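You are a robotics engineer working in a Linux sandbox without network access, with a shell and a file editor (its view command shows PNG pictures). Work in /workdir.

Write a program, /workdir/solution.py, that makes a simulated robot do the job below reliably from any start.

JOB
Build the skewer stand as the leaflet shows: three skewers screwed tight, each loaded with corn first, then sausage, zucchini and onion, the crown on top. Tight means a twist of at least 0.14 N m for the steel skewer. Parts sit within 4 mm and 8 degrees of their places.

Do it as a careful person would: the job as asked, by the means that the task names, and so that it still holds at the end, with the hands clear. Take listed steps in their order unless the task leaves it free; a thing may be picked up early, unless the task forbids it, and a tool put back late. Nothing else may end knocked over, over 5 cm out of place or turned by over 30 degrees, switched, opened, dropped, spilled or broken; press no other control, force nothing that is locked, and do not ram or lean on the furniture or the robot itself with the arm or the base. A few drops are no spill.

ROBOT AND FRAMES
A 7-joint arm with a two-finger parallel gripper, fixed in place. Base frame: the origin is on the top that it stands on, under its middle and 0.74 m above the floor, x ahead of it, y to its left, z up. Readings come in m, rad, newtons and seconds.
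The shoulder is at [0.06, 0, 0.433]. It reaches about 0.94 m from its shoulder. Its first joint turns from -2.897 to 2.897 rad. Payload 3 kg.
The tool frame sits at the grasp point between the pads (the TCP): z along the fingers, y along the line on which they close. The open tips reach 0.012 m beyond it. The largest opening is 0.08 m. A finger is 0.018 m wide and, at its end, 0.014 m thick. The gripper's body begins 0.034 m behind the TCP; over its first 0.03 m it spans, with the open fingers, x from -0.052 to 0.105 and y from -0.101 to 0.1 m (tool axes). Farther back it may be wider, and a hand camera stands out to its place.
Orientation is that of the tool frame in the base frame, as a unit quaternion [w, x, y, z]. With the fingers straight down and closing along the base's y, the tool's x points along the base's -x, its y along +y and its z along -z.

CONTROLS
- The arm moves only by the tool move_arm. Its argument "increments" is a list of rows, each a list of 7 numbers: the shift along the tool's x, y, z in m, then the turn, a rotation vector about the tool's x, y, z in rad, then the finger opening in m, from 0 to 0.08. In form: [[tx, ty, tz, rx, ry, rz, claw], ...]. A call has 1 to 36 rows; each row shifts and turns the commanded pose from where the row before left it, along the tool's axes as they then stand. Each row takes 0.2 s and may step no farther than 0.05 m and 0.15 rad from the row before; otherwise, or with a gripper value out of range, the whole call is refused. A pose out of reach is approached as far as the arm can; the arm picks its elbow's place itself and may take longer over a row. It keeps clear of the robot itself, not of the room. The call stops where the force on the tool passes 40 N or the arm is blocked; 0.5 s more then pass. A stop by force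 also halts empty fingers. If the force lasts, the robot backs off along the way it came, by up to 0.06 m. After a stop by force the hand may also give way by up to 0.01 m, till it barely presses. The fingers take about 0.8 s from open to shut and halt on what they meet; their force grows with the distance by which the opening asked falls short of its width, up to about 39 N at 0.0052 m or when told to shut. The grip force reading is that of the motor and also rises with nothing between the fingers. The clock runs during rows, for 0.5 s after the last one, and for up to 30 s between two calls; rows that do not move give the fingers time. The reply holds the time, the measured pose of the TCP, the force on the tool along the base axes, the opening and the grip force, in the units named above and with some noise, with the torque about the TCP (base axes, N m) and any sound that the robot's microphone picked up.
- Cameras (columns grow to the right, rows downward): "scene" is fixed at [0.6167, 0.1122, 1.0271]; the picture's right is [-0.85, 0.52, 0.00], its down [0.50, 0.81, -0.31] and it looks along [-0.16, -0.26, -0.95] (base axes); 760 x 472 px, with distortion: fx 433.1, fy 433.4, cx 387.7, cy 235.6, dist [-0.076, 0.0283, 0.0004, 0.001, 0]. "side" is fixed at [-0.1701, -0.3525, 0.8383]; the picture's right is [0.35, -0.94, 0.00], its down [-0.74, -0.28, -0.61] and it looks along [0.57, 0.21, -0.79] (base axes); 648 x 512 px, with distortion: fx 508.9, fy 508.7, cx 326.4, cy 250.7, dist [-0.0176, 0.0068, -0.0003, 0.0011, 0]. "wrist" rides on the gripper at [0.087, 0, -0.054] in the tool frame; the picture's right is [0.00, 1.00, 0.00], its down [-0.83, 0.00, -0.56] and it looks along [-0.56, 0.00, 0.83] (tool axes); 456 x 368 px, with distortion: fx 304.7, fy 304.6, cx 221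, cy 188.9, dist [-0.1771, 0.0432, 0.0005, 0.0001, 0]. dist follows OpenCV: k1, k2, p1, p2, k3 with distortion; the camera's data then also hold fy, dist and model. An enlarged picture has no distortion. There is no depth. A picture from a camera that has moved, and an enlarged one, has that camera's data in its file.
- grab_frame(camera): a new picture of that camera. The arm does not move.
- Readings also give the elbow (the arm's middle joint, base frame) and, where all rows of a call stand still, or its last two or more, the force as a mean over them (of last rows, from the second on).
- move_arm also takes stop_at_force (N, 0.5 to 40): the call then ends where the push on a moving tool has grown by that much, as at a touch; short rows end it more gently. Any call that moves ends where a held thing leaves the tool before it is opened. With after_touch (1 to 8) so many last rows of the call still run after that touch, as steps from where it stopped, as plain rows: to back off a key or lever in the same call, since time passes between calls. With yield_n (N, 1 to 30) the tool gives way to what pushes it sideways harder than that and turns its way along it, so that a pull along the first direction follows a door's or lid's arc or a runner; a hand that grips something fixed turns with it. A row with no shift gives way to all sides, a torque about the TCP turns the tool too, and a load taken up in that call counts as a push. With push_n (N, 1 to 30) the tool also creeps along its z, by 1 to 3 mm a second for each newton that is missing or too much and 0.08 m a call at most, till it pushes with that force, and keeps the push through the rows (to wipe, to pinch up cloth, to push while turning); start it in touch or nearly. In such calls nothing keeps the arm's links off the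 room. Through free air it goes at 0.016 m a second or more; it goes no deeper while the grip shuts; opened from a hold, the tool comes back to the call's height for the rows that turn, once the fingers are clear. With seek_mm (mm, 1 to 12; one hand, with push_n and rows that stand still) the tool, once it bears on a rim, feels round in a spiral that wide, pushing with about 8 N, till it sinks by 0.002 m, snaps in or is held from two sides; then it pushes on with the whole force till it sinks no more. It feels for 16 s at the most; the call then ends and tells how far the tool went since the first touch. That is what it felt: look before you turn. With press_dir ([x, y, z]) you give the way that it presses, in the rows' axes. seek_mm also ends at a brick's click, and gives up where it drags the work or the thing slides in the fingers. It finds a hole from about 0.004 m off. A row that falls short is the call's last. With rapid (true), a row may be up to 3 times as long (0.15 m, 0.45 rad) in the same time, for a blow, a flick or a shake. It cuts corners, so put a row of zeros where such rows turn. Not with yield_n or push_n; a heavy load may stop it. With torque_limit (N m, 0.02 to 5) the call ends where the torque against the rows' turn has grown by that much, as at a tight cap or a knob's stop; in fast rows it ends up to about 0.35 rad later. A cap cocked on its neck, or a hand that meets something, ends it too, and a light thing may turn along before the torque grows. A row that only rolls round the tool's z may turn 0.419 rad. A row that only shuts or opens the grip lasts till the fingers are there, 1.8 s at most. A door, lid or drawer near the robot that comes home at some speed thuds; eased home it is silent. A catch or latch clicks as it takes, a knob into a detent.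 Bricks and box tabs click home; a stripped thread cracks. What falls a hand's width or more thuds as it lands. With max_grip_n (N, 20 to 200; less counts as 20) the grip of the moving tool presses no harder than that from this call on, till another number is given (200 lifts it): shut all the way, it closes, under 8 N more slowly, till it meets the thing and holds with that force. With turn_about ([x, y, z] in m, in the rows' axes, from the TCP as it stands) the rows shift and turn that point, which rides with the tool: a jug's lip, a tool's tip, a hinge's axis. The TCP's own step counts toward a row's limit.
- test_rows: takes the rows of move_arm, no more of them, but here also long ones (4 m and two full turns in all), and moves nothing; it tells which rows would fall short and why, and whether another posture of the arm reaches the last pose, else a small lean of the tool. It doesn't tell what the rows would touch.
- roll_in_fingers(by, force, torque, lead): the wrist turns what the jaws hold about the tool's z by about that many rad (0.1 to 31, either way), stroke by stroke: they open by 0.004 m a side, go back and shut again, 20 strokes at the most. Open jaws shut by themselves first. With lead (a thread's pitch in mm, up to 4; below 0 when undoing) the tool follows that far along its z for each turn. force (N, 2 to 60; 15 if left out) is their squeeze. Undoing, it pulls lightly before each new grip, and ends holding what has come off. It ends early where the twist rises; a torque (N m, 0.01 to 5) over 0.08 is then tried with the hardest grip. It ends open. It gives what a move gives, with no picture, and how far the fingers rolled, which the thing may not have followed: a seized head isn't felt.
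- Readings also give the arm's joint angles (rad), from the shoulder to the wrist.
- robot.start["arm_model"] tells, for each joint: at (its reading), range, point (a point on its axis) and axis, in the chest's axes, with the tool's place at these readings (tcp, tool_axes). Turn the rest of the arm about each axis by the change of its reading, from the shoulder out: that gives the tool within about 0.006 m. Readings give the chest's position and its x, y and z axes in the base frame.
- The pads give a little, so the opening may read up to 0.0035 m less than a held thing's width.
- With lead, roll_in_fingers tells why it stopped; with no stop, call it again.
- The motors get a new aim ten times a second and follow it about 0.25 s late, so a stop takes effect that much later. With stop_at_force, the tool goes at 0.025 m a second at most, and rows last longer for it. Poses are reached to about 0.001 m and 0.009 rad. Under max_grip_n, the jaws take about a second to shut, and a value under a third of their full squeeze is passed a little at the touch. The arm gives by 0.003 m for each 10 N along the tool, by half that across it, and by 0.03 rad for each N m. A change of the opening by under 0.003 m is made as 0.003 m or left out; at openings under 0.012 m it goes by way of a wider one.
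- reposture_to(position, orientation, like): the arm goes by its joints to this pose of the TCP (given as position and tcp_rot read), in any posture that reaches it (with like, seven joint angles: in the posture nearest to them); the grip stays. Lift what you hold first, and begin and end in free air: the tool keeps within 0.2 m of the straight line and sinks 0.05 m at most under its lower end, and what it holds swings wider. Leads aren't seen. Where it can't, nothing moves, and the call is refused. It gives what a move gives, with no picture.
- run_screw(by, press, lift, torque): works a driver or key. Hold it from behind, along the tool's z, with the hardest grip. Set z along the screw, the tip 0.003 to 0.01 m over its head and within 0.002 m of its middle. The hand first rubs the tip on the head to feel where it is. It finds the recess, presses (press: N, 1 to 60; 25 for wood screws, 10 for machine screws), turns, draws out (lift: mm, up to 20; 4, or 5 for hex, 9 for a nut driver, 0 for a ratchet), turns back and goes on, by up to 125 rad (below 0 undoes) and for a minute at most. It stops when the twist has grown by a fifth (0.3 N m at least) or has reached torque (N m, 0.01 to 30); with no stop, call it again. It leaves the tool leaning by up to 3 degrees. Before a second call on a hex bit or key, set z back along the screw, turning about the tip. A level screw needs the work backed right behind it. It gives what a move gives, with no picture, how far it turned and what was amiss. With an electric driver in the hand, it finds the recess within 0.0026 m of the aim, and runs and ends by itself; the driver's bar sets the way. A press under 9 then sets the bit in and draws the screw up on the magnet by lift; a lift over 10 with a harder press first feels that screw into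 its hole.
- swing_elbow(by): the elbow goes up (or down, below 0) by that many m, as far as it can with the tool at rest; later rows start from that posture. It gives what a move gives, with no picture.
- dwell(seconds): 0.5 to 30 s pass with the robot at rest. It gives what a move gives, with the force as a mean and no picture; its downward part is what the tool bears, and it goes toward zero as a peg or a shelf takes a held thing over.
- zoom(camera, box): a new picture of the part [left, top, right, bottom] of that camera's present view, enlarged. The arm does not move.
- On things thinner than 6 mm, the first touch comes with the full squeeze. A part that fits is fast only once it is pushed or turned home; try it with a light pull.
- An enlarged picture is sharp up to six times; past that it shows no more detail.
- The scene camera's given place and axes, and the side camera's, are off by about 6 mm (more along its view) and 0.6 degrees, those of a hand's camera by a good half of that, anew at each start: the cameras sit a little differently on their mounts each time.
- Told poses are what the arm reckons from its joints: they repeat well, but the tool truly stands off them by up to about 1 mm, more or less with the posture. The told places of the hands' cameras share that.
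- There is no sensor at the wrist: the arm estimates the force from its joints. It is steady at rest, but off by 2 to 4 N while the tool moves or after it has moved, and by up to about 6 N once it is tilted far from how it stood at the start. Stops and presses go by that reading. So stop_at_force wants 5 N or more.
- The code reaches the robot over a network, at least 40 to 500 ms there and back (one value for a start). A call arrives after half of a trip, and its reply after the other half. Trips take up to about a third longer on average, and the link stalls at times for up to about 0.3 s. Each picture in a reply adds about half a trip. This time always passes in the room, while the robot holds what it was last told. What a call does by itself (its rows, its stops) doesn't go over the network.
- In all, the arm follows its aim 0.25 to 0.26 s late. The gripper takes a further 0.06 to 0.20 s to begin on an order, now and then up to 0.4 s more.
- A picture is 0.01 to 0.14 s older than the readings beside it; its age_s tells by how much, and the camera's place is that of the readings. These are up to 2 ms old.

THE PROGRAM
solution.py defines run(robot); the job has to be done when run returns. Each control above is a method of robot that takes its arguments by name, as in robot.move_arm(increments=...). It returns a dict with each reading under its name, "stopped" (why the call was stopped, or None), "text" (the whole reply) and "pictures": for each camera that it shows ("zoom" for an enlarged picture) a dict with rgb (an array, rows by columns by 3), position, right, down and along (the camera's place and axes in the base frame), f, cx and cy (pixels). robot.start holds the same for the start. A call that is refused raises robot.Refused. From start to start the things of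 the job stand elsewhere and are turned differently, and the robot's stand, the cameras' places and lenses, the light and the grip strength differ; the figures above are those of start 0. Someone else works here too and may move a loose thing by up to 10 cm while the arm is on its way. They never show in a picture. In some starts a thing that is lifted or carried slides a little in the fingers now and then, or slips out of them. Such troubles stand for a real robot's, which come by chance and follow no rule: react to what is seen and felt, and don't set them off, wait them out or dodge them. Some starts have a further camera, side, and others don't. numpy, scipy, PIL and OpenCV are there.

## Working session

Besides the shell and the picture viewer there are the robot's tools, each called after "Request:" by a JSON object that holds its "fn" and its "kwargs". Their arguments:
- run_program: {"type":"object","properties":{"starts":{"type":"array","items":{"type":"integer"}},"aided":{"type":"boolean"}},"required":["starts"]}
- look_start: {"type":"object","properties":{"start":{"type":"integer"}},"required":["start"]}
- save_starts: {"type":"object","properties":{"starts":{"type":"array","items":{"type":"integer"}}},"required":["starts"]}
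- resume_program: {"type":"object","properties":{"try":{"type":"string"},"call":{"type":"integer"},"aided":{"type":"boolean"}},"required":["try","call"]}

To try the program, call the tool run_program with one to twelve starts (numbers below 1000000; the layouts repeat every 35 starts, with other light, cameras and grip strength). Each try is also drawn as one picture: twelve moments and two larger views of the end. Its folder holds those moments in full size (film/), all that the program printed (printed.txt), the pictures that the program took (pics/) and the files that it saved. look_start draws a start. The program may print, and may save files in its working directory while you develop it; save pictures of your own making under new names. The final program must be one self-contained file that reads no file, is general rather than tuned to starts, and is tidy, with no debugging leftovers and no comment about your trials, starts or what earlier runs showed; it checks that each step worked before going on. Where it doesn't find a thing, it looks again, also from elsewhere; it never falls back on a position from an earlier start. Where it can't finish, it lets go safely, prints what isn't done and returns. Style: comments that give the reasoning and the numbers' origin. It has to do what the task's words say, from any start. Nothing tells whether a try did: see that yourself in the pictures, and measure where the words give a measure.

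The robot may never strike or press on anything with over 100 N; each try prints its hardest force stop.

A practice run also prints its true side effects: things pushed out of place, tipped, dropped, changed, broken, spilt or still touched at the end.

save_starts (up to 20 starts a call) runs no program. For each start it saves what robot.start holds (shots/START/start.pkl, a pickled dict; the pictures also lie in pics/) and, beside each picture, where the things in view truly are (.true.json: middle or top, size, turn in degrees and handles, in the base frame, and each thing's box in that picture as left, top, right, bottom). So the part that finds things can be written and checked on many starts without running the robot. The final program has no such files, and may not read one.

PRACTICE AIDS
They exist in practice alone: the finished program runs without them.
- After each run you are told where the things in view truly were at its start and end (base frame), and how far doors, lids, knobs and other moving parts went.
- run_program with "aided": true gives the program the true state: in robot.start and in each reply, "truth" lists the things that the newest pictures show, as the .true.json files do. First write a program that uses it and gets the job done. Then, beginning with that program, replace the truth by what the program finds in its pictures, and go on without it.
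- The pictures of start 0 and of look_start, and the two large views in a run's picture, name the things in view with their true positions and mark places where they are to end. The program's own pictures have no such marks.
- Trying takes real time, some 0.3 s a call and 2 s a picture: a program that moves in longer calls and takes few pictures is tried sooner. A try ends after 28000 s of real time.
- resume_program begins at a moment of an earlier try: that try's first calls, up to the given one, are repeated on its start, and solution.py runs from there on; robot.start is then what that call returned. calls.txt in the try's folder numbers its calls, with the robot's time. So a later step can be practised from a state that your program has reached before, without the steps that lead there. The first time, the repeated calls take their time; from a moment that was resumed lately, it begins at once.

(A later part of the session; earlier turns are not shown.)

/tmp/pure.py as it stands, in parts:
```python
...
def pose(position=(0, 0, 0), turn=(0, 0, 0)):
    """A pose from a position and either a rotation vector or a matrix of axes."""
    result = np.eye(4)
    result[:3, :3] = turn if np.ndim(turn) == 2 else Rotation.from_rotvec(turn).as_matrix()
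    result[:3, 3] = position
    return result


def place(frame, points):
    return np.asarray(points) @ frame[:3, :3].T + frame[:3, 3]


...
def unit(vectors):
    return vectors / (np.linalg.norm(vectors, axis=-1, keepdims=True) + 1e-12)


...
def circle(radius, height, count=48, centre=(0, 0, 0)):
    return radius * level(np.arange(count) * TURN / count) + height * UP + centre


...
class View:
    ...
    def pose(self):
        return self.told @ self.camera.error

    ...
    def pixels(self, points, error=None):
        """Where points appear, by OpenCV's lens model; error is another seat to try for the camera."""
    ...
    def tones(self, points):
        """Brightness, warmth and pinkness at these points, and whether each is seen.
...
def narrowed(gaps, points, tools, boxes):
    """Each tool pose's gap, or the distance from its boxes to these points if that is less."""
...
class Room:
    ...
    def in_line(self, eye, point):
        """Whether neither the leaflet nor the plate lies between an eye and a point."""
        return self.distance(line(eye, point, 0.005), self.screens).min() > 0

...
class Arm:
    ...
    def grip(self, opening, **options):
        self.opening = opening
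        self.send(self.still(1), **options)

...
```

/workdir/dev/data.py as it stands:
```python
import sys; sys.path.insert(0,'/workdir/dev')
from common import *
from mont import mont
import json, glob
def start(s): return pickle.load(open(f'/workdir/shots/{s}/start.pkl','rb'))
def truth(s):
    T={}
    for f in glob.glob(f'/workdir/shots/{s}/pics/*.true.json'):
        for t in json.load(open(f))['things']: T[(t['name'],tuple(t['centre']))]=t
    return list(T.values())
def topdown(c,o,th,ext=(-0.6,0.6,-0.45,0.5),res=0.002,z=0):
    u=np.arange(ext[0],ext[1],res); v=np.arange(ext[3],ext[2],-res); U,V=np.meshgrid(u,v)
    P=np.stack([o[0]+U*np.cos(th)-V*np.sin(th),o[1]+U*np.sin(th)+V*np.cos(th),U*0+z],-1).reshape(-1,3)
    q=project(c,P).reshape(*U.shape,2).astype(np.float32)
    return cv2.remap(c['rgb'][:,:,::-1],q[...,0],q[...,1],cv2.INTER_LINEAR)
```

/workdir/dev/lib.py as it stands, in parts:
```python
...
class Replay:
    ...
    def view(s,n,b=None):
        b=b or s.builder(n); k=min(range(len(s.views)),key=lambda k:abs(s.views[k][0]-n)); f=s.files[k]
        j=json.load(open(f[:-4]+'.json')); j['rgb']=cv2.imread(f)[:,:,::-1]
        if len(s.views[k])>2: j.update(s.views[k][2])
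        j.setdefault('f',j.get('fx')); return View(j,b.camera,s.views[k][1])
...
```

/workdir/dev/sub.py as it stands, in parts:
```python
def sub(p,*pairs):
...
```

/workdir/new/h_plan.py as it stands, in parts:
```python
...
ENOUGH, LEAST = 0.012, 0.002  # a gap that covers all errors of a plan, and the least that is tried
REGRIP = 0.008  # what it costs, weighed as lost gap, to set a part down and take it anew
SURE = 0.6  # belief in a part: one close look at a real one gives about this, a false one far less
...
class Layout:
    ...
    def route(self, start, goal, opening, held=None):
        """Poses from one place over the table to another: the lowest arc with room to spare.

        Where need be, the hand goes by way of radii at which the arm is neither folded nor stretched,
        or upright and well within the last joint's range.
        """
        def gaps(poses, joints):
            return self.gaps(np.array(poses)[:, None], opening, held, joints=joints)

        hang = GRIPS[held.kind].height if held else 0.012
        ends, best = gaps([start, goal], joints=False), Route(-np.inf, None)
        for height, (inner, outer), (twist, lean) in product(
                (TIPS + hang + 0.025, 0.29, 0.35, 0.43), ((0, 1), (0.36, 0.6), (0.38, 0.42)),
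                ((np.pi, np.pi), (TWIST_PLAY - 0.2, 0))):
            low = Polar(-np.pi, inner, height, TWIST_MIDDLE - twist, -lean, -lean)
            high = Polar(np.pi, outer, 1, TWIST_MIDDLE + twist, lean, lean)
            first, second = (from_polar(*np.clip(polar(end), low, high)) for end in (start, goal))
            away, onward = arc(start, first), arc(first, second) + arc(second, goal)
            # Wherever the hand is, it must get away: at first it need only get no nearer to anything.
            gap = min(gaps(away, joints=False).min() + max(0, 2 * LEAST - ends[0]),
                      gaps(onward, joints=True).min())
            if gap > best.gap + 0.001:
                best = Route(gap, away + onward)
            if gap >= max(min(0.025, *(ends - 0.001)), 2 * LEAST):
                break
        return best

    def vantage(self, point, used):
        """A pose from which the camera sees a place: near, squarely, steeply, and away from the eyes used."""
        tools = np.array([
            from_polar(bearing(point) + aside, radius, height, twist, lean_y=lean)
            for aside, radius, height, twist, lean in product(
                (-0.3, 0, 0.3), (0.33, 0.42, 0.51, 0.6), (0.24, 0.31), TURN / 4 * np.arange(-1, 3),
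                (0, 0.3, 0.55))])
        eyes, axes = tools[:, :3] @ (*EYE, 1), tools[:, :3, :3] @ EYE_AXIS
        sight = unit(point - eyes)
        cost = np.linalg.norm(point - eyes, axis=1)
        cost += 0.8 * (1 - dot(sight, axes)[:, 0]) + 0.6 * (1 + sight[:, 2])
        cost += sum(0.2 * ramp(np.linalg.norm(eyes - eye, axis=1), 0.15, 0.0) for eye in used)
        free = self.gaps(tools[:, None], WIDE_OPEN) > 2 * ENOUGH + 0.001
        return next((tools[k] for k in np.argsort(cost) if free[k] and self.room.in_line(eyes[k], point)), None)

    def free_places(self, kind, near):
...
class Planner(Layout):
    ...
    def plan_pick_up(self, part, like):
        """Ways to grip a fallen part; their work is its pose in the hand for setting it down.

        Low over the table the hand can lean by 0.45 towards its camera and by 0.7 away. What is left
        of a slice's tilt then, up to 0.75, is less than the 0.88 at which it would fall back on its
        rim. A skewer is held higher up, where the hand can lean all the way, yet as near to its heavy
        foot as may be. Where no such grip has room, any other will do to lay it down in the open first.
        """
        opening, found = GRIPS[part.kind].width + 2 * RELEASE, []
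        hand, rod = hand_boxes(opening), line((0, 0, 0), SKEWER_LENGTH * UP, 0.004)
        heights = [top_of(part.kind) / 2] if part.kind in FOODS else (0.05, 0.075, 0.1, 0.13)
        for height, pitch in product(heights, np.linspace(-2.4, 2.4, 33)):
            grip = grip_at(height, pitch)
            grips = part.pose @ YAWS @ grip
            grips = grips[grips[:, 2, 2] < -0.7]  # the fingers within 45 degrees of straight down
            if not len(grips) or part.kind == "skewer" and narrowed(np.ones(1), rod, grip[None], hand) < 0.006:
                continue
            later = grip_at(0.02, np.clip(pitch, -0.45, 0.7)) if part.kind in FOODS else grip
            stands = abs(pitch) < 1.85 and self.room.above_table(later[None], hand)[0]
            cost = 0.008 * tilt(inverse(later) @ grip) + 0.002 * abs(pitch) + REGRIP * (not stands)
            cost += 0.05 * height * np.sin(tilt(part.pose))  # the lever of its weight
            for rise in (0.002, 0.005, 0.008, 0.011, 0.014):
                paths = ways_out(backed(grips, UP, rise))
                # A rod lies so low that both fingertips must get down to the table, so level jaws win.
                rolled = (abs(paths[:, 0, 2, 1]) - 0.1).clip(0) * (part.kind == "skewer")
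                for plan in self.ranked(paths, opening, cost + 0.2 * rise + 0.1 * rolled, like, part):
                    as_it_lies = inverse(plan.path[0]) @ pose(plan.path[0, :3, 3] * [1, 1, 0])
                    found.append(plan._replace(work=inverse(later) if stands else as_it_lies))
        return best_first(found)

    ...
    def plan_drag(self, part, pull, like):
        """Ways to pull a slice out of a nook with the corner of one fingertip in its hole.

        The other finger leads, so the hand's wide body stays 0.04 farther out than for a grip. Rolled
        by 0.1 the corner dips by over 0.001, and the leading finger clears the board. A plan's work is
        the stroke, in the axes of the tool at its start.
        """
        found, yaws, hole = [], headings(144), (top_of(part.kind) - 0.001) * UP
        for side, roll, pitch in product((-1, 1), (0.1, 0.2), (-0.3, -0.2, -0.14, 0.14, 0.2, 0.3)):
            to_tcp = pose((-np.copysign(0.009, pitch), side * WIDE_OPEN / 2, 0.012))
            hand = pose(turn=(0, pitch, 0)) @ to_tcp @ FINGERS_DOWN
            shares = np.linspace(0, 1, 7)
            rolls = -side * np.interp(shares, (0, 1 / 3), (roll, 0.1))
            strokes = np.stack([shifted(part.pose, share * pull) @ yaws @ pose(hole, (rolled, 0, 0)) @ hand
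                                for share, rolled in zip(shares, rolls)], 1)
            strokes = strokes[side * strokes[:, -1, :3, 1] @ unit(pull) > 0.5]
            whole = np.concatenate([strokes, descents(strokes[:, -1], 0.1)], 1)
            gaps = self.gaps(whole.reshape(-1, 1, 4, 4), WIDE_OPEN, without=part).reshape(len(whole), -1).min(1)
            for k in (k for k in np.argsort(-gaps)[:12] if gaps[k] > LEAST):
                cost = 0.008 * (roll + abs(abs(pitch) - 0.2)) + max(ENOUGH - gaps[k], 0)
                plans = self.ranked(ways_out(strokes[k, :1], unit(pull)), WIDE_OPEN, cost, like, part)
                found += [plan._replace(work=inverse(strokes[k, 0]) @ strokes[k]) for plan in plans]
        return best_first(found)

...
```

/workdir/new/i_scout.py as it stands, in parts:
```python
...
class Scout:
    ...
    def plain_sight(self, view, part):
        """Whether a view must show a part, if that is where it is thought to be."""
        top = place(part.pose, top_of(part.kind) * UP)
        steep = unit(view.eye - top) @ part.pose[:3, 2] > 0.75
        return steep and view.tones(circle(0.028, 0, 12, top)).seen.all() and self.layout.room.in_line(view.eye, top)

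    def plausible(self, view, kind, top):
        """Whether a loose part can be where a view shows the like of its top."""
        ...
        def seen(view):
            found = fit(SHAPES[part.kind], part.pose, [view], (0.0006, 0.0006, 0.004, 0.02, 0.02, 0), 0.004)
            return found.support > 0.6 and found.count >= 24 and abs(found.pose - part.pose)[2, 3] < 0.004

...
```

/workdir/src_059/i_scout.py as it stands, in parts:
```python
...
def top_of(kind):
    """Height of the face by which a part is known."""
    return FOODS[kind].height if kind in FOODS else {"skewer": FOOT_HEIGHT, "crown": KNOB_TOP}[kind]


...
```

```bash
        self.layout.loose = [part for part in self.layout.loose if part.belief > 0]

    def credit(self, kind, sighting, distance, there):
        """Count a sighting for a part of its kind, and against the others thought to be there."""
        part = next((part for part in there if part.kind == kind), None)
        if part is None:
            part = Part(kind, sighting.pose, 0.0)
            self.layout.loose.append(part)
        moved = distance < 0.4 and apart(part.spot, sighting.pose[:3, 3]) > 0.008
        if distance < part.seen_from or moved:
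            part.pose, part.seen_from = self.layout.room.rests(kind, sighting.pose)[0], distance
        gain = 1.5 * (sighting.score - 0.3) * ramp(distance, 1.1, 0.4)
        for other in {part, *there}:
            other.belief = min(1.0, other.belief + (gain if other is part else -gain))
        return part

    def sure_of(self, kind):
        return [part for part in self.layout.loose
                if part.kind == kind and part.belief >= SURE and part.misses < 2]

    def knows(self, wanted):
        return all(len(self.sure_of(kind)) >= count for kind, count in wanted.items())

    def search(self, wanted, first=()):
        """Look round till so many loose parts of each kind are known; yields the views."""
        doubtful = [part.spot for part in self.layout.likely() if part.kind in wanted and part.belief < SURE]
        views = self.looks_round([*first, *doubtful])
        while not self.knows(wanted) and (view := next(views, None)):
            self.notice(view)
            yield view

    def search_fallen(self, kind, count, first):
        """Search till so many loose parts of a kind are known, or return the first that is found down.

        The search may take such a one for upright, so all that it newly finds is examined too. A place
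        where the fingers have twice found nothing is passed over.
        """
        cleared = [part.spot for part in self.sure_of(kind)]
        cleared += [one for one, other in combinations(self.mirages, 2) if apart(one, other) < 0.03]
        for view in self.search({kind: count}, first):
            if kind == "crown":  # it is too wide and low to topple
                continue
            self.hide_known(view, [part for part in self.layout.loose if part.belief >= SURE])
            upright = [part.spot + top_of(kind) / 2 * UP for part in self.sure_of(kind)]
            for middle in upright + spot_askew(view, kind, self.layout.room):
                if all(apart(middle, other) > 0.03 for other in cleared):
                    cleared.append(middle)
                    if fallen := self.examine(kind, middle):
                        return fallen
        return None

    def examine(self, kind, middle):
        """The part of this kind that three views show about here, if it is down or lies in the pan."""
        views = list(self.looks_at([middle] * 3))
        for view in views:
            self.notice(view)
        if len(views) < 2:
            return None
        here = [part for part in self.sure_of(kind) if apart(part.spot, middle) < 0.03]
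        others = [part for part in self.layout.loose if part.belief >= SURE and part not in here]
        frame = fallen_pose(kind, middle, [self.hide_known(view, others) for view in views], self.layout.room)
        if frame is not None and here and tilt(frame) < 0.35:  # on the board's edge a slice leans by 0.25
            return None
        self.layout.loose = [part for part in self.layout.loose if part not in here]
        return None if frame is None else Part(kind, frame)

    def locate(self, part, views):
        """Measure a part's pose exactly; returns whether the last view bears it out."""
        room, shape = self.layout.room, SHAPES[part.kind]
        rise, lean = (0.002, 0.08) if part.kind in FOODS else (0, 0)  # a slice may be propped up
        yaw = 0.05 if part.kind == "crown" else 0
        top = pose(place(part.pose, top_of(part.kind) * UP), part.pose[:3, :3])
        found = max((fit(shape, guess, views, (0.003, 0.003, rise, lean, lean, yaw), 0.01)
                     for guess in [*room.rests(part.kind, top), part.pose]), key=lambda one: one.support)
        if tilt(found.pose) < 0.07:  # then it lies flat, and its height is known
            found = fit(shape, room.flat(found.pose), views, (0.0015, 0.0015, 0, 0, 0, yaw / 4), 0.003)
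        last = fit(shape, found.pose, views[-1:], FIXED, 0.0)
        if last.support < 0.33 or last.count < 24:
            return False
        part.pose, part.seen_from = found.pose, 0.0
        return True

    def in_place(self, part):
        """Whether a part on the stand is seen within the job's 0.004 of its place, from any side."""
        def seen(view):
            found = fit(SHAPES[part.kind], part.pose, [view], (0.0006, 0.0006, 0.004, 0.02, 0.02, 0), 0.004)
            return found.support > 0.6 and found.count >= 24 and abs(found.pose - part.pose)[2, 3] < 0.004

        return seen(self.look()) or any(map(seen, self.circle_pan(HOVER + 0.03, bare=False)))
E
python3 - <<'E'
s=open('/workdir/new/e_spot.py').read()
s+='''

def fallen_pose(kind, middle, views, room):
    """The pose of a slice or a skewer that lies or stands about here, or None if the views show none."""
    found = fit_askew(kind, middle, views, room)
    if kind == "skewer":
        doubt = (0.007, 0.007, 0.008, 0, 0, 0)  # it may stand on the table, in the pan or on a stud
        standing = fit(skewer_shape, pose((*middle[:2], 0.008)), views, doubt, 0.02)
        if standing.support > 0.7 and standing.count > 90:
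            return standing.pose
    elif found.support > 0.55 and tilt(found.pose) < 0.7:  # face up, its edges tell more than its colours
        found = fit(SHAPES[kind], found.pose, views, (0.003, 0.003, 0.003, 0.15, 0.15, 0), 0.008)
        return found.pose if found.support > 0.5 else None
    # A real part fits by 0.8 or more. Any bright edge looks much like a thin rod, so that must fit best.
    return found.pose if found.support > (0.7 if kind in FOODS else 0.78) and found.count > 35 else None
'''
open('/workdir/new/e_spot.py','w').write(s)
E
cat > new/j_hand.py <<'E'


# ------------------------------------------------------------------------------------- handling parts

FOOD_GRIP, FULL_GRIP = 20, 200  # N; the gentlest that the robot offers, and no limit
# A hole leaves 0.001 of play. Where a part catches on a rim, it is tried again on two rings round the
# aim (tool axes). The camera is least sure along x, so that comes first.
PECKS = [np.zeros(3), *circle(0.0011, 0, 6)[[0, 3, 1, 4, 2, 5]],
         *circle(0.0022, 0, 10)[[0, 5, 1, 6, 9, 4, 2, 7, 8, 3]]]


def squared(kind, frame):
    """A part's pose in tool axes once the flat pads have closed on it."""
    height, axis = GRIPS[kind].height, unit(frame[:3, 2] * [1, 0, 1])
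    turn = pose(turn=np.cross(frame[:3, 2], axis)) @ frame
    return pose(place(frame, height * UP) * [1, 0, 1] - height * axis, turn[:3, :3])


class Handler(Scout):
    """Takes parts, watches them in the fingers, and lets them go."""

    def __init__(self, robot):
        super().__init__(robot)
        self.in_sight = None  # the held part's pose as the camera measured it last

    def first_in_reach(self, plans, what):
        for plan in plans[:4]:
            route = self.route_to(plan.path[-1])
            if route.gap > LEAST and self.arm.reaches([*route.path, *plan.path[::-1]]):
                return plan
        raise Setback(f"there is no way to {what}")

    def in_vain(self, part, plan, why):
        """Note a failed try, so that the next goes for another part or comes from another side."""
        part.misses += 1
        self.layout.bumps.append(plan.path[0])
        return Setback(f"the {part.kind} {why}")

    def come_over(self, goal, opening):
        """Travel to where the empty hand is to go down. There, a wound arm would swing its forearm aside."""
        self.arm.opening = opening
        self.travel(goal)
        if self.arm.winding > 1.2:
            self.unwind()
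            self.travel(goal)

    def reach_down(self, plans, what):
        """Put the open fingers round something, by the best of these plans. Returns that one."""
        plan = self.first_in_reach(plans, f"grip {what}")
        self.come_over(plan.path[-1], plan.opening)
        self.way_out = plan.path
        self.move(plan.path[::-1], stop_at_force=TOUCH + 2)  # a long way, on which the reading wanders more
        return plan

    def close_in(self, part, planner):
        """Bring the open fingers to just before a part, looking on the way. Returns the plan.

        One view cannot tell a slice that is propped up from one that lies flat a little farther off,
        so the earlier views count too when the hand has to come anew.
        """
        views = []
        for _ in range(4):
            plan, planned = self.first_in_reach(planner(), f"reach the {part.kind}"), part.pose
            self.come_over(plan.path[-1], WIDE_OPEN)
            views.append(self.look())
            self.notice(views[-1])
            self.watch_pan(views[-1])
            if part not in self.layout.loose or part.belief < SURE:
                raise self.in_vain(part, plan, "is not where it was")
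            self.locate(part, views[-3:])
            plan, planned = self.layout.adapted(plan, planned, part), part.pose
            if plan is None:
                continue
            self.way_out, self.arm.opening = plan.path, plan.opening
            self.move(plan.path[:1:-1], rest=2)
            views.append(self.look())
            if not self.locate(part, views[-3:]):
                raise self.in_vain(part, plan, "does not look as it should")
            plan = self.layout.adapted(plan, planned, part)
            if plan is not None:
                self.way_out = plan.path
                return plan
            self.withdraw()
        raise Setback(f"the {part.kind} cannot be approached")

    def make_room(self, part):
        """Pull a slice to a better place, if it lies where the hand would hardly get round it."""
        plans = [] if part.misses else self.layout.plan_take(part, self.arm.tool)
        if any(plan.gap > ENOUGH / 2 for plan in plans):
            return
        pull = self.layout.best_pull(part, self.arm.tool)
        if pull is None:
            return
        plan = self.close_in(part, lambda: self.layout.plan_drag(part, pull, self.arm.tool))
        self.move([shifted(plan.path[0], 0.005 * UP)], stop_at_force=TOUCH)
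        self.arm.sink(0.009, gently=0.009)
        self.move(self.arm.tool @ plan.work[1:], push_n=TOUCH)
        part.pose, part.seen_from = shifted(part.pose, pull), np.inf
        self.way_out = descents(self.arm.tool[None], 0.1)[0]
        self.withdraw()

    def take(self, part, puts=None):
        """Pick up an upright part; puts is as for Planner.plan_take."""
        if part.kind in FOODS:
            self.make_room(part)
        plan = self.close_in(part, lambda: self.layout.plan_take(part, self.arm.tool, puts))
        if not self.arm.follow(list(plan.path[1::-1]), stop_at_force=TOUCH):
            raise self.in_vain(part, plan, "lies where the hand meets something")
        self.grasp(Part(part.kind, squared(part.kind, inverse(self.arm.tool) @ part.pose)))
        self.in_sight = self.measure_held(self.look(), self.held.pose, 0.002).pose
        if not self.gripping():
            self.let_go()
            raise self.in_vain(part, plan, "is not between the fingers")
        self.layout.loose.remove(part)
        self.withdraw()

    def grasp(self, held):
        self.arm.grip(0.0, max_grip_n=FOOD_GRIP if held.kind in FOODS else FULL_GRIP)
        self.held = held

    def gripping(self):
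        """Whether the opening fits the held part; by the robot's description the pads give by 0.0035."""
        return -0.004 < self.arm.reading["opening"] - GRIPS[self.held.kind].width < 0.003

    def measure_held(self, view, guess, reach):
        """The held part's pose in tool axes. A skewer shows only a circle, so only where its foot is."""
        free = {"skewer": (1, 1, 0, 0, 0, 0), "crown": (1, 1, 1, 1, 1, 1)}.get(self.held.kind, (1, 1, 1, 1, 1, 0))
        doubt = np.multiply(free, (0.5, 0.5, 0.5, 12, 12, 12)) * reach
        found = fit(SHAPES[self.held.kind], view.tool @ guess, [view], doubt, reach)
        return found._replace(pose=inverse(view.tool) @ found.pose)

    def check_grip(self, view):
        """Compare the held part with how it looked when it was gripped, and follow it if it has slid."""
        kind = self.held.kind
        if not self.gripping():
            raise Setback(f"the {kind} has slipped")
        now = likelier(*(self.measure_held(view, self.in_sight, reach) for reach in (0.002, 0.008)))
        outline = circle(0.015, top_of(kind), 8)
        before, after = (view.pixels(place(view.tool @ frame, outline)) for frame in (self.in_sight, now.pose))
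        pixel = np.linalg.norm(place(view.tool, now.pose[:3, 3]) - view.eye) / view.focal[0]
        slide = np.linalg.norm(after - before, axis=1).mean() * pixel
        if now.support < (0.48 if kind in FOODS else 0.3) or slide > 0.002:  # steel shows few edges
            raise Setback(f"the {kind} has slid in the fingers")
        if slide > 0.0007:  # less is within the error of the measurement
            self.held.pose = squared(kind, now.pose @ inverse(self.in_sight) @ self.held.pose)
            self.in_sight = now.pose

    def let_go(self):
        self.arm.grip(min(GRIPS[self.held.kind].width + RELEASE, WIDE_OPEN))
        self.held = None

    def set_down(self):
        """Stand the held part on a free, level place. It is in doubt till it is seen there."""
        held, layout, plans = self.held, self.layout, []
        entry = HOVER - inverse(held.pose)[2, 3]
        turns = headings(12)[:4] if held.kind == "crown" else [pose()]
        for where in layout.free_places(held.kind, self.arm.tool[:3, 3])[:60:2]:
            for turn in turns:
                plans += layout.plan_put(held, pose(where) @ turn, entry, self.arm.tool)
            if any(plan.gap > ENOUGH for plan in plans):
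                break
        plan = self.first_in_reach(best_first(plans), f"set the {held.kind} down")
        self.travel(plan.path[-1])
        self.way_out = plan.path
        # It may have slid in the fingers, so the last 0.02, and 0.008 beyond, are felt out.
        if self.arm.sink(entry - 0.012):
            self.arm.sink(0.028, gently=0.028)
        layout.loose.append(Part(held.kind, layout.room.flat(self.arm.tool @ held.pose), 0.9 * SURE))
        self.let_go()
        self.withdraw()

    def stand_up(self, fallen):
        """Pick up a part that has fallen over, or into the pan, and stand it on the table."""
        self.layout.loose = [part for part in self.layout.loose if apart(part.spot, fallen.spot) > 0.03]
        plan = self.reach_down(self.layout.plan_pick_up(fallen, self.arm.tool), f"the fallen {fallen.kind}")
        if fallen.kind == "skewer" and tilt(fallen.pose) > 0.35:
            # The camera tells a rod's height only to 0.005, so the fingertips feel their way down past it.
            depth = apart(place(inverse(fallen.pose), self.arm.tool[:3, 3]), (0, 0)) + 0.004
            if not self.arm.sink(depth, gently=depth):
                self.move([shifted(self.arm.tool, 0.001 * UP)])
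        self.grasp(Part(fallen.kind, plan.work))
        if not self.gripping():
            self.mirages.append(fallen.spot)
            raise Setback(f"the fallen {fallen.kind} is not between the fingers")
        self.move([shifted(self.arm.tool, (STUD_TOP - SEATED) * UP)])  # it may have landed on a stud
        self.withdraw()
        self.set_down()

    def find(self, kind, count, first=()):
        """Search till so many loose parts of a kind stand ready; one that is down may take two moves."""
        for _ in range(3):
            self.arm.opening = WIDE_OPEN
            fallen = self.search_fallen(kind, count, first)
            if fallen is None:
                return
            self.stand_up(fallen)
            first = ()

    def lower_onto(self, plan, deep_enough):
        """Line the held part up by eye and lower it along a plan, till its underside is deep enough."""
        on_pan = inverse(self.layout.pan) @ plan.path[0] @ self.held.pose
        bottom, top = plan.path[[0, -1], 2, 3]
        self.travel(plan.path[-1])
        self.way_out = descents(plan.path[:1], max(top, HOVER) - bottom)[0]
        for aside in PECKS:
            view = self.look()
            self.check_grip(view)
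            self.locate_pan(view)
            goal = self.layout.pan @ on_pan @ inverse(self.held.pose)
            goal = shifted(goal, goal[:3, :3] @ aside * [1, 1, 0])
            self.arm.steer(self.held.spot, place(goal, self.held.spot))
            self.arm.sink(self.arm.tool[2, 3] - goal[2, 3], gently=2.5 * ABOVE)
            if self.gripping() and place(self.arm.tool, self.held.spot)[2] < deep_enough:
                return
            # It caught. Come down to the next look as to the first, so that the joints' play is the same.
            self.move([shifted(goal, (top - bottom + over) * UP) for over in (0.003, 0)], rest=1)
        raise Setback(f"the {self.held.kind} does not go on")

    def get_free(self):
        """Open the fingers unless they hold a loose part, and get the hand up."""
        if self.held and not self.gripping():
            self.let_go()
        elif not self.held and self.arm.reading["grip_force"] > 5:
            self.arm.grip(min(self.arm.reading["opening"] + RELEASE, WIDE_OPEN))
        self.withdraw()

    def recover(self):
        """After a setback: get the hand up and empty, and find out where things are now."""
        held, below = self.held, self.arm.tool[:3, 3] * [1, 1, 0]
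        self.get_free()
        if not self.surveyed:
            return
        if not held:
            self.notice(self.look())
        elif not self.held:  # it has slipped out
            self.find(held.kind, self.layout.missing(held.kind), [below])
        self.follow_pan()
        if self.held:
            self.set_down()
E
cat > new/k_job.py <<'E'


# -------------------------------------------------------------------------------------------- the job

TRIES = 8  # for each step
LEAD = 0.001  # the thread's pitch
# A skewer is seated after three turns, and it follows the fingers to within 4 %. Much more would do
# harm: a seated rod rolls between the pads and drags the pan along.
SPIN = 3.18 * TURN
TIGHT = 0.14  # N m, as the job asks
WRENCH_GRIP = 30  # N; on a foot that gives about 0.3 N m, and more would twist the pan round
STROKES = (1, 1, 1, 5 / 6, 4 / 6, 3 / 6)  # on a foot, as shares of the longest


class Builder(Handler):
    """The leaflet's steps. Each can be begun again after a setback."""

    def __init__(self, robot):
        super().__init__(robot)
        self.to_spin = 0.0  # how far the newest skewer has yet to be turned by its rod

    def steps(self):
        steps = {"find the parts": self.survey, "make room round the pan": self.draw_pan}
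        for index in range(3):
            steps[f"screw on skewer {index + 1}"] = partial(self.screw_on, index)
            steps[f"tighten skewer {index + 1}"] = partial(self.tighten, index)
        for kind, index in product(FOODS, range(3)):
            steps[f"put {kind} on skewer {index + 1}"] = partial(self.load, kind, index)
        return {**steps, "put the crown on": partial(self.load, "crown", 2)}

    def persist(self, name, step, recover):
        """Do a step, recovering and trying again after each setback; returns whether it is done."""
        for attempt in range(TRIES):
            try:
                if attempt:
                    recover()
                step()
                return True
            except (Setback, self.robot.Refused) as why:
                print(f"Try {attempt + 1} to {name} failed: {why}")
        return False

    def fetch(self, kind, puts):
        """Take the part of this kind that is surest and, of equals, most in the way: nearest to the pan."""
        def rank(part):
            return apart(part.spot, self.layout.pan[:3, 3]) - 2 * part.belief + 0.3 * part.misses

        self.unwind()
        self.find(kind, 1)
        parts = [part for part in self.layout.loose if part.kind == kind]
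        if not parts:
            raise Setback(f"no {kind} is to be seen")
        self.take(min(parts, key=rank), puts)

    def draw_pan(self):
        """Draw the pan forward a little if it stands so near the leaflet that a foot could not be turned."""
        plans = self.layout.plan_draw(self.arm.tool)
        if plans:
            plan = self.reach_down(plans, "a stud")
            self.arm.grip(0.0)
            self.layout.pan = shifted(self.layout.pan, plan.work)
            self.way_out = backed(plan.path, plan.work, 1)
            self.move(self.way_out[:1], stop_at_force=3 * TOUCH)
            self.arm.grip(plan.opening)
            self.withdraw()
            self.follow_pan(moved=True)

    def turning(self, index, start, angle, step=0.14, lead=0.0):
        """Poses that turn the hand clockwise about a stud, sinking by lead for each turn."""
        stud = self.layout.stud(index)
        return [stud @ pose(-lead * turned / TURN * UP, -turned * UP) @ inverse(stud) @ start
                for turned in np.linspace(0, angle, 2 + int(angle / step))[1:]]

    def set_on(self, index):
        """Set a skewer on its stud. Returns the plan for turning it, with the fingers still on its rod."""
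        _, self.layout.order = self.layout.best_order(self.layout.pan)
        self.fetch("skewer", partial(self.layout.plan_strokes, index))
        plan = self.first_in_reach(self.layout.plan_strokes(index, self.held), "screw the skewer on")
        # The aim lies below the thread's start, so that a touch ends the way down.
        down = plan._replace(path=np.array([shifted(plan.path[0], -0.004 * UP), plan.path[-1]]))
        self.lower_onto(down, (THREAD_START + STUD_TOP) / 2)
        self.held, self.to_spin = None, SPIN
        self.layout.stacks[index].append("skewer")
        return plan

    def screw_on(self, index):
        """Spin a skewer down by its rod, stroke by stroke."""
        if self.layout.stacks[index]:
            plan = self.reach_down(self.layout.plan_strokes(index), "the rod")
        else:
            plan = self.set_on(index)
        start = self.arm.tool
        self.way_out = descents(start[None], HOVER - start[2, 3])[0]
        strokes = max(1, int(np.ceil(self.to_spin / plan.work)))
        angle = self.to_spin / strokes
        # Each stroke returns the way it went, so the fingers find the rod where they left it; at
        # both ends two rows give them time. Only an upright hand turns quickly without straying.
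        poses = [start, *self.turning(index, start, angle, 0.3 if tilt(start) > np.pi - 0.05 else 0.14, LEAD)]
        there, back = poses + poses[-1:] * 2, poses[::-1] + poses[:1] * 2
        rows = self.arm.rows(there + back, start, [0.0] * len(there) + [plan.opening] * len(back))
        self.arm.opening = plan.opening
        for _ in range(strokes):
            if not self.arm.send(rows, rapid=True):
                raise Setback(self.arm.reading["stopped"])
            self.to_spin -= angle
        self.withdraw()

    def wrench(self, index, start, angle, opening):
        """Grip a skewer's foot, turn it, let go and turn back. Returns the twist at the stroke's end.

        The torque reading wanders by 0.1 N m with every move, but by only half that as the fingers
        open, so the twist is taken to be what drops then.
        """
        self.arm.grip(0.0, max_grip_n=WRENCH_GRIP)
        if abs(self.arm.reading["opening"] - 2 * FOOT_RADIUS) > 0.004:
            raise Setback("the skewer's foot is not between the fingers")
        there = self.turning(index, start, angle)
        self.move(there)
        loaded = self.arm.reading["wrist_torque"][2]
        self.arm.grip(opening)
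        twist = loaded - self.arm.reading["wrist_torque"][2]
        self.move(there[-2::-1] + [start])
        return twist

    def tighten(self, index):
        """The thin rod slips before it is tight, so the last 25 degrees are turned by the foot.

        The pads bite on it only once in 30 degrees, and best in a brisk stroke. So three strokes sweep
        more than that; the others end earlier, to feel the twist in a bite. A low reading is a reason
        to tighten again, but it is too unsure to leave the stand unfinished for it.
        """
        layout, twist = self.layout, TIGHT
        for _ in range(3):
            if twist < TIGHT / 2:  # it hardly resists, so it may not be down yet
                self.to_spin = SPIN / 2
                self.screw_on(index)
            self.unwind()
            self.follow_pan()
            if not layout.plan_tighten(index):  # the nearest loose part is in the way
                self.take(min(layout.likely(), key=lambda part: apart(part.spot, layout.pan[:3, 3])))
                self.set_down()
            plan = self.reach_down(layout.plan_tighten(index), "the foot")
            start = self.arm.tool
            twists = [self.wrench(index, start, share * plan.work, plan.opening) for share in STROKES]
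            twist = np.mean(sorted(twists)[-2:])
            self.withdraw()
            self.follow_pan()
            if twist >= TIGHT + 0.03:  # the two highest of six noisy readings overstate it by so much
                return
        print(f"Skewer {index + 1} was turned till the pads slipped; the twist felt like {twist:.2f} N m.")

    def load(self, kind, index):
        """Thread a slice, or the crown, over the tips. It slides the rest of the way by its weight."""
        layout, stack = self.layout, self.layout.stacks[index]

        def puts(held):
            return layout.plan_load(held, index, self.arm.tool)

        if kind not in stack:
            self.fetch(kind, puts)
            self.lower_onto(self.first_in_reach(puts(self.held), f"put the {kind} on"), TIPS - ABOVE)
            self.let_go()
            stack.append(kind)
            self.withdraw()
        self.arm.grip(WIDE_OPEN)
        if not self.in_place(Part(kind, layout.home(kind, index))):
            # It may only be hidden. It has gone astray if there is a loose one too many.
            self.find(kind, layout.missing(kind) + 1)
            if self.knows({kind: layout.missing(kind) + 1}):
                stack.remove(kind)
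                raise Setback(f"the {kind} is not on the stand")
            print(f"The {kind} went on, but could not be seen in its place.")

    def stand_clear(self):
        """Leave the hand empty and high over the table."""
        self.get_free()
        if self.held:
            self.set_down()
        if self.layout:
            self.travel(self.aloft(0.4, 0.4))


def run(robot):
    builder = Builder(robot)
    left = builder.steps()
    try:
        for name, step in list(left.items()):
            if not builder.persist(name, step, builder.recover):
                break
            del left[name]
    finally:
        builder.persist("take the hand away", builder.stand_clear, builder.get_free)
        print(f"Not done: {', '.join(left)}." if left else "The stand is built.")
E
cat new/*.py > /tmp/pure.py; python3 dev/names.py /tmp/pure.py; awk 'length>110{print FILENAME":"FNR": "length}' new/*.py; wc -l /tmp/pure.py
(python3 dev/replay.py new 073_start153 &  python3 dev/replay.py new 073_start149; wait)
```

```text
unused local side finger
unused local inner finger
unused local profile finger
unused local across __init__
unused local handle spot_pan
unused local room spot_askew
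unused local match fit_askew
unused local step rim
unused local frame part_boxes
unused local middle hide_part
unused local radius hide_part
unused local elbow __init__
unused local points distance
unused local top ways_out
unused local tools descents
unused local without built
unused local pull way_is_free
unused local yaws plan_drag
unused local hole plan_drag
unused local hand plan_drag
unused local values genexpr
unused local kind sure_of
unused local others examine
unused local start turning
unused local lead turning
unused local stud turning
unused local plan tighten
unused local start tighten
no attribute self.HAND 728
no attribute self.FORE 749
no attribute self.OFFSET 732
no attribute self.FORE 737
no attribute arm.STRETCHED 1255
no attribute self.UPPER 737
no attribute self.FORE 737
no attribute self.CRANK 739
no attribute self.CRANK 739
no attribute self.STRETCHED 762
never read []
lines 2270 over 110: 6 over 100: 185
new/h_plan.py:215: 112
new/h_plan.py:284: 111
new/h_plan.py:337: 112
new/i_scout.py:186: 117
new/j_hand.py:127: 114
new/j_hand.py:139: 111
2270 /tmp/pure.py
073_start153 304 / 304 same worst 0 19s
073_start149 590 / 590 same worst 0 45s
```

```bash
cd /workdir; python3 - <<'E'
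import sys; sys.path.insert(0,'dev')
from sub import sub
sub('new/h_plan.py',
'''        free = self.gaps(tools[:, None], WIDE_OPEN) > 2 * ENOUGH + 0.001
        return next((tools[k] for k in np.argsort(cost) if free[k] and self.room.in_line(eyes[k], point)), None)
''','''        gaps = self.gaps(tools[:, None], WIDE_OPEN)
        good = (k for k in np.argsort(cost) if gaps[k] > ROOMY and self.room.in_line(eyes[k], point))
        return next((tools[k] for k in good), None)
''',
'''            if gap >= max(min(0.025, *(ends - 0.001)), 2 * LEAST):''','''            if gap >= max(min(ROOMY, *(ends - 0.001)), 2 * LEAST):''',
'''REGRIP = 0.008''','''ROOMY = 0.025  # the gap to keep in travelling, where the arm cuts corners
REGRIP = 0.008''',
'''            if not len(grips) or part.kind == "skewer" and narrowed(np.ones(1), rod, grip[None], hand) < 0.006:
                continue
''','''            pokes = part.kind == "skewer" and narrowed(np.ones(1), rod, grip[None], hand) < 0.006
            if pokes or not len(grips):
                continue
''',
'''            gaps = self.gaps(whole.reshape(-1, 1, 4, 4), WIDE_OPEN, without=part).reshape(len(whole), -1).min(1)
''','''            gaps = self.gaps(whole.reshape(-1, 1, 4, 4), WIDE_OPEN, without=part)
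            gaps = gaps.reshape(len(whole), -1).min(1)
''')
sub('new/i_scout.py',
'''        steep = unit(view.eye - top) @ part.pose[:3, 2] > 0.75
        return steep and view.tones(circle(0.028, 0, 12, top)).seen.all() and self.layout.room.in_line(view.eye, top)
''','''        steep = unit(view.eye - top) @ part.pose[:3, 2] > 0.75
        whole = view.tones(circle(0.028, 0, 12, top)).seen.all()
        return steep and whole and self.layout.room.in_line(view.eye, top)
''')
sub('new/j_hand.py',
'''        free = {"skewer": (1, 1, 0, 0, 0, 0), "crown": (1, 1, 1, 1, 1, 1)}.get(self.held.kind, (1, 1, 1, 1, 1, 0))
        doubt = np.multiply(free, (0.5, 0.5, 0.5, 12, 12, 12)) * reach
''','''        doubt = np.array([0.5, 0.5, 0.5, 12, 12, 12]) * reach
        doubt[{"skewer": 2, "crown": 6}.get(self.held.kind, 5):] = 0
''',
'''        outline = circle(0.015, top_of(kind), 8)
        before, after = (view.pixels(place(view.tool @ frame, outline)) for frame in (self.in_sight, now.pose))
''','''        ring = circle(0.015, top_of(kind), 8)
        before, after = (view.pixels(place(view.tool @ frame, ring)) for frame in (self.in_sight, now.pose))
''')
E
awk 'length>110{print FILENAME":"FNR": "length}' new/*.py; cp -r new new_073
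(python3 dev/replay.py new_073 '073_start14[8]' '073_start15[0-2]' 073_start154 &  python3 dev/replay.py new_073 '073_start15[5-9]'; wait)
```

```text
073_start148 654 / 654 same worst 0 51s
073_start155 564 / 564 same worst 0 51s
073_start150 549 / 549 same worst 0 36s
073_start156 584 / 584 same worst 0 44s
073_start157 572 / 572 same worst 0 43s
073_start151 653 / 653 same worst 0 63s
073_start152 769 / 769 same worst 0 65s
073_start158 809 / 809 same worst 0 80s
073_start159 536 / 536 same worst 0 35s
073_start154 572 / 572 same worst 0 49s
```

```bash
cd /workdir; mv src src_old073; mv new src; grep -n "frames\|hand_pose\|plan_grid\|Layout(\|\.use\b" dev/lib.py dev/trace.py dev/e41.py dev/e42.py; sed -n 60,120p dev/lib.py; cat dev/e41.py; cat dev/e42.py; cat dev/brief.sh
```

```text
dev/lib.py:27:        l=place(inverse(room.frames[1]),c); d=np.r_[l[:2]-BOARD[0,:2],BOARD[1,:2]-l[:2]]; i=d.argmin()
dev/lib.py:33:    lay=Layout(room,[true_pose(t) for t in T if t['name']=='skewer pan'][0])
dev/lib.py:47:    return np.c_[E[p.use,:6],o,c]
dev/lib.py:77:        L=b.layout=Layout(Room(*st['room']),st['pan']); L.order=st.get('order',(0,1,2)); L.stacks=[list(x) for x in st['stacks']]; L.loose=[Part(*p) for p in st['loose']]
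dev/trace.py:45:    return dict(error=s.camera.error,wood=s.camera.wood,seat=s.camera.seat,room=(L.room.corner,*L.room.frames),pan=L.pan,order=L.order,stacks=[list(x) for x in L.stacks],loose=[(p.kind,p.pose,p.belief) for p in L.loose],held=s.held and (s.held.kind,s.held.pose,s.in_sight))
        for p in (v.pixels(pts)-q+h)/k: cv2.circle(im,tuple(np.round(p).astype(int).clip(-999,999)),1,(0,0,255),-1)
    return im
def drawn(v,shape,frame,size,z=0.012,**k): return crop(v,place(frame,(0,0,z)),size,place(frame,shape(place(inverse(frame),v.eye))[:,:3]),**k)
def quick(s):
    """the calibrated views of run 016, from the stored calibration"""
    log,st,cam=load(f'016_start{s}'); cam.error,cam.wood,pan=pickle.load(open('/workdir/dev/cal.pkl','rb'))[s]; cam.doubt=0.002
    for e in log: e['view']=View(dict(e['pic'],rgb=cv2.imread(e['file'])[:,:,::-1]),cam,e['opening'])
    return log,cam,pan
class Replay:
    """views and states of a traced run"""
    def __init__(s,run):
        s.dir=glob.glob(f'/workdir/runs/{run}')[0]; d=pickle.load(open(s.dir+'/states.pkl','rb')); s.states,s.views=d[:2]; s.calls=d[2] if len(d)>2 else None
        s.files=[f for f in sorted(glob.glob(s.dir+'/pics/*_wrist.png'),key=lambda f:int(f.split('/')[-1].split('_')[0])) if '/000_' not in f]
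    def state(s,n):
        ks=sorted(s.states); return s.states[max([k for k in ks if k<=n] or ks[:1])]
    def builder(s,n):
        st=s.state(n); b=Builder.__new__(Builder); b.camera=Camera.__new__(Camera); b.camera.__dict__.update(error=st['error'],wood=st['wood'],seat=st['seat'],doubt=0.002)
        L=b.layout=Layout(Room(*st['room']),st['pan']); L.order=st.get('order',(0,1,2)); L.stacks=[list(x) for x in st['stacks']]; L.loose=[Part(*p) for p in st['loose']]
        b.held=st['held'] and Part(*st['held'][:2]); b.in_sight=st['held'] and st['held'][2]; return b
    def view(s,n,b=None):
        b=b or s.builder(n); k=min(range(len(s.views)),key=lambda k:abs(s.views[k][0]-n)); f=s.files[k]
        j=json.load(open(f[:-4]+'.json')); j['rgb']=cv2.imread(f)[:,:,::-1]
        if len(s.views[k])>2: j.update(s.views[k][2])
        j.setdefault('f',j.get('fx')); return View(j,b.camera,s.views[k][1])
def masked(v): im=bgr(v); im[v.open==0]=im[v.open==0]//2+np.uint8([60,0,0]); return im
def true_at(R,n,room):
    """true parts at call n of an aided run (the newest truth that lists them)"""
    T=next((c[10] for c in R.calls if c[0]>=n and c[10]),None)
    return [Part(KIND[t['name']],true_pose(t,room)) for t in T or [] if t['name'] in KIND and t['name']!='skewer pan']
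def fk(s,q):
    """joint points and axes in the base frame"""
    m=pickle.load(open(f'/workdir/shots/{s}/start.pkl','rb'))['arm_model']; T=pose((0,0,0.433)); pts=[];axs=[]
    for k in range(7):
        p,a=np.array(m['point'][k]),unit(np.array(m['axis'][k])); pts.append(place(T,p)); axs.append(T[:3,:3]@a)
        T=T@pose(p,a*(q[k]-m['at'][k]))@pose(-p)
    return np.array(pts),np.array(axs),T@pose(m['tcp'],np.transpose(m['tool_axes']))
def tool_of(c): w,x,y,z=c[4]; return pose(c[3],Rotation.from_quat([x,y,z,w]).as_matrix())
# practice rig: each part of the kinds in DROP is let go once somewhere on its way
DROP=('skewer',); _dropped=set(); _lower=Handler.lower_onto
def _drop_first(self,plan,deep):
    key=(self.held.kind,self.layout.missing(self.held.kind))
    if self.held.kind in DROP and key not in _dropped:
        _dropped.add(key); rng=np.random.default_rng(int(abs(self.layout.pan[0,3])*1e6)+len(_dropped))
        path=self.layout.route(self.arm.tool,plan.path[-1],0.01,self.held).path
        steps=[s for a,b in zip([self.arm.tool,*path],path) for s in straight(a,b)]
        high=[k for k,s in enumerate(steps) if s[2,3]>0.25] or [len(steps)-1]; k=int(rng.choice(high))
        self.arm.opening=0.08; self.arm.send(self.arm.rows(steps[:k+3],None,[0.0]*k+[0.08]*3))
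        raise Setback('dropped on purpose at %d of %d'%(k,len(steps)))
    return _lower(self,plan,deep)
Handler.lower_onto=_drop_first
def _run(robot):
    b=Builder(robot)
    for name,step in b.steps().items():
        if 'tighten' in name or name.startswith('put'): continue
        if not b.persist(name,step,b.recover): print('FAILED',name); break
    else: print('done')
TRIES=4
# practice rig: each part of the kinds in DROP is let go once somewhere on its way
DROP={('skewer',3),('skewer',2),('corn',3),('sausage',2),('zucchini',1),('onion',2),('corn',1),('onion',3),('crown',1)}; _dropped=set(); _lower=Handler.lower_onto
def _drop_first(self,plan,deep):
    key=(self.held.kind,self.layout.missing(self.held.kind))
    if key in DROP and key not in _dropped:
        _dropped.add(key); rng=np.random.default_rng(int(abs(self.layout.pan[0,3])*1e6)+len(_dropped))
        path=self.layout.route(self.arm.tool,plan.path[-1],0.01,self.held).path
        steps=[s for a,b in zip([self.arm.tool,*path],path) for s in straight(a,b)]
        high=[k for k,s in enumerate(steps) if s[2,3]>(0.25 if self.held.kind=='skewer' else 0.12)] or [len(steps)-1]; k=int(rng.choice(high))
        self.arm.opening=0.08; self.arm.send(self.arm.rows(steps[:k+3],None,[0.0]*k+[0.08]*3))
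        raise Setback('dropped on purpose at %d of %d'%(k,len(steps)))
    return _lower(self,plan,deep)
Handler.lower_onto=_drop_first
def _run(robot):
    b=Builder(robot)
    for name,step in b.steps().items():
        if 'tighten' in name: continue
        if not b.persist(name,step,b.recover): print('FAILED',name); break
    else: print('done')
TRIES=4
#!/bin/bash
# the unusual lines of a run's traces
for d in /workdir/runs/$1; do echo "== $(basename $d) $(tail -1 $d/trace.txt) pecks: $(awk '/SCREW_ON|LOAD/{if(n>1)printf "%s:%d ",k,n; n=0;k=$2$3} /sink off/{n++} END{if(n>1)printf "%s:%d",k,n}' $d/trace.txt)"
grep -B${2:-0} -A${3:-0} ">>\|left the tool\|blocked\|limit at\|in_place False\|crack" $d/trace.txt | cut -c1-175; done
```

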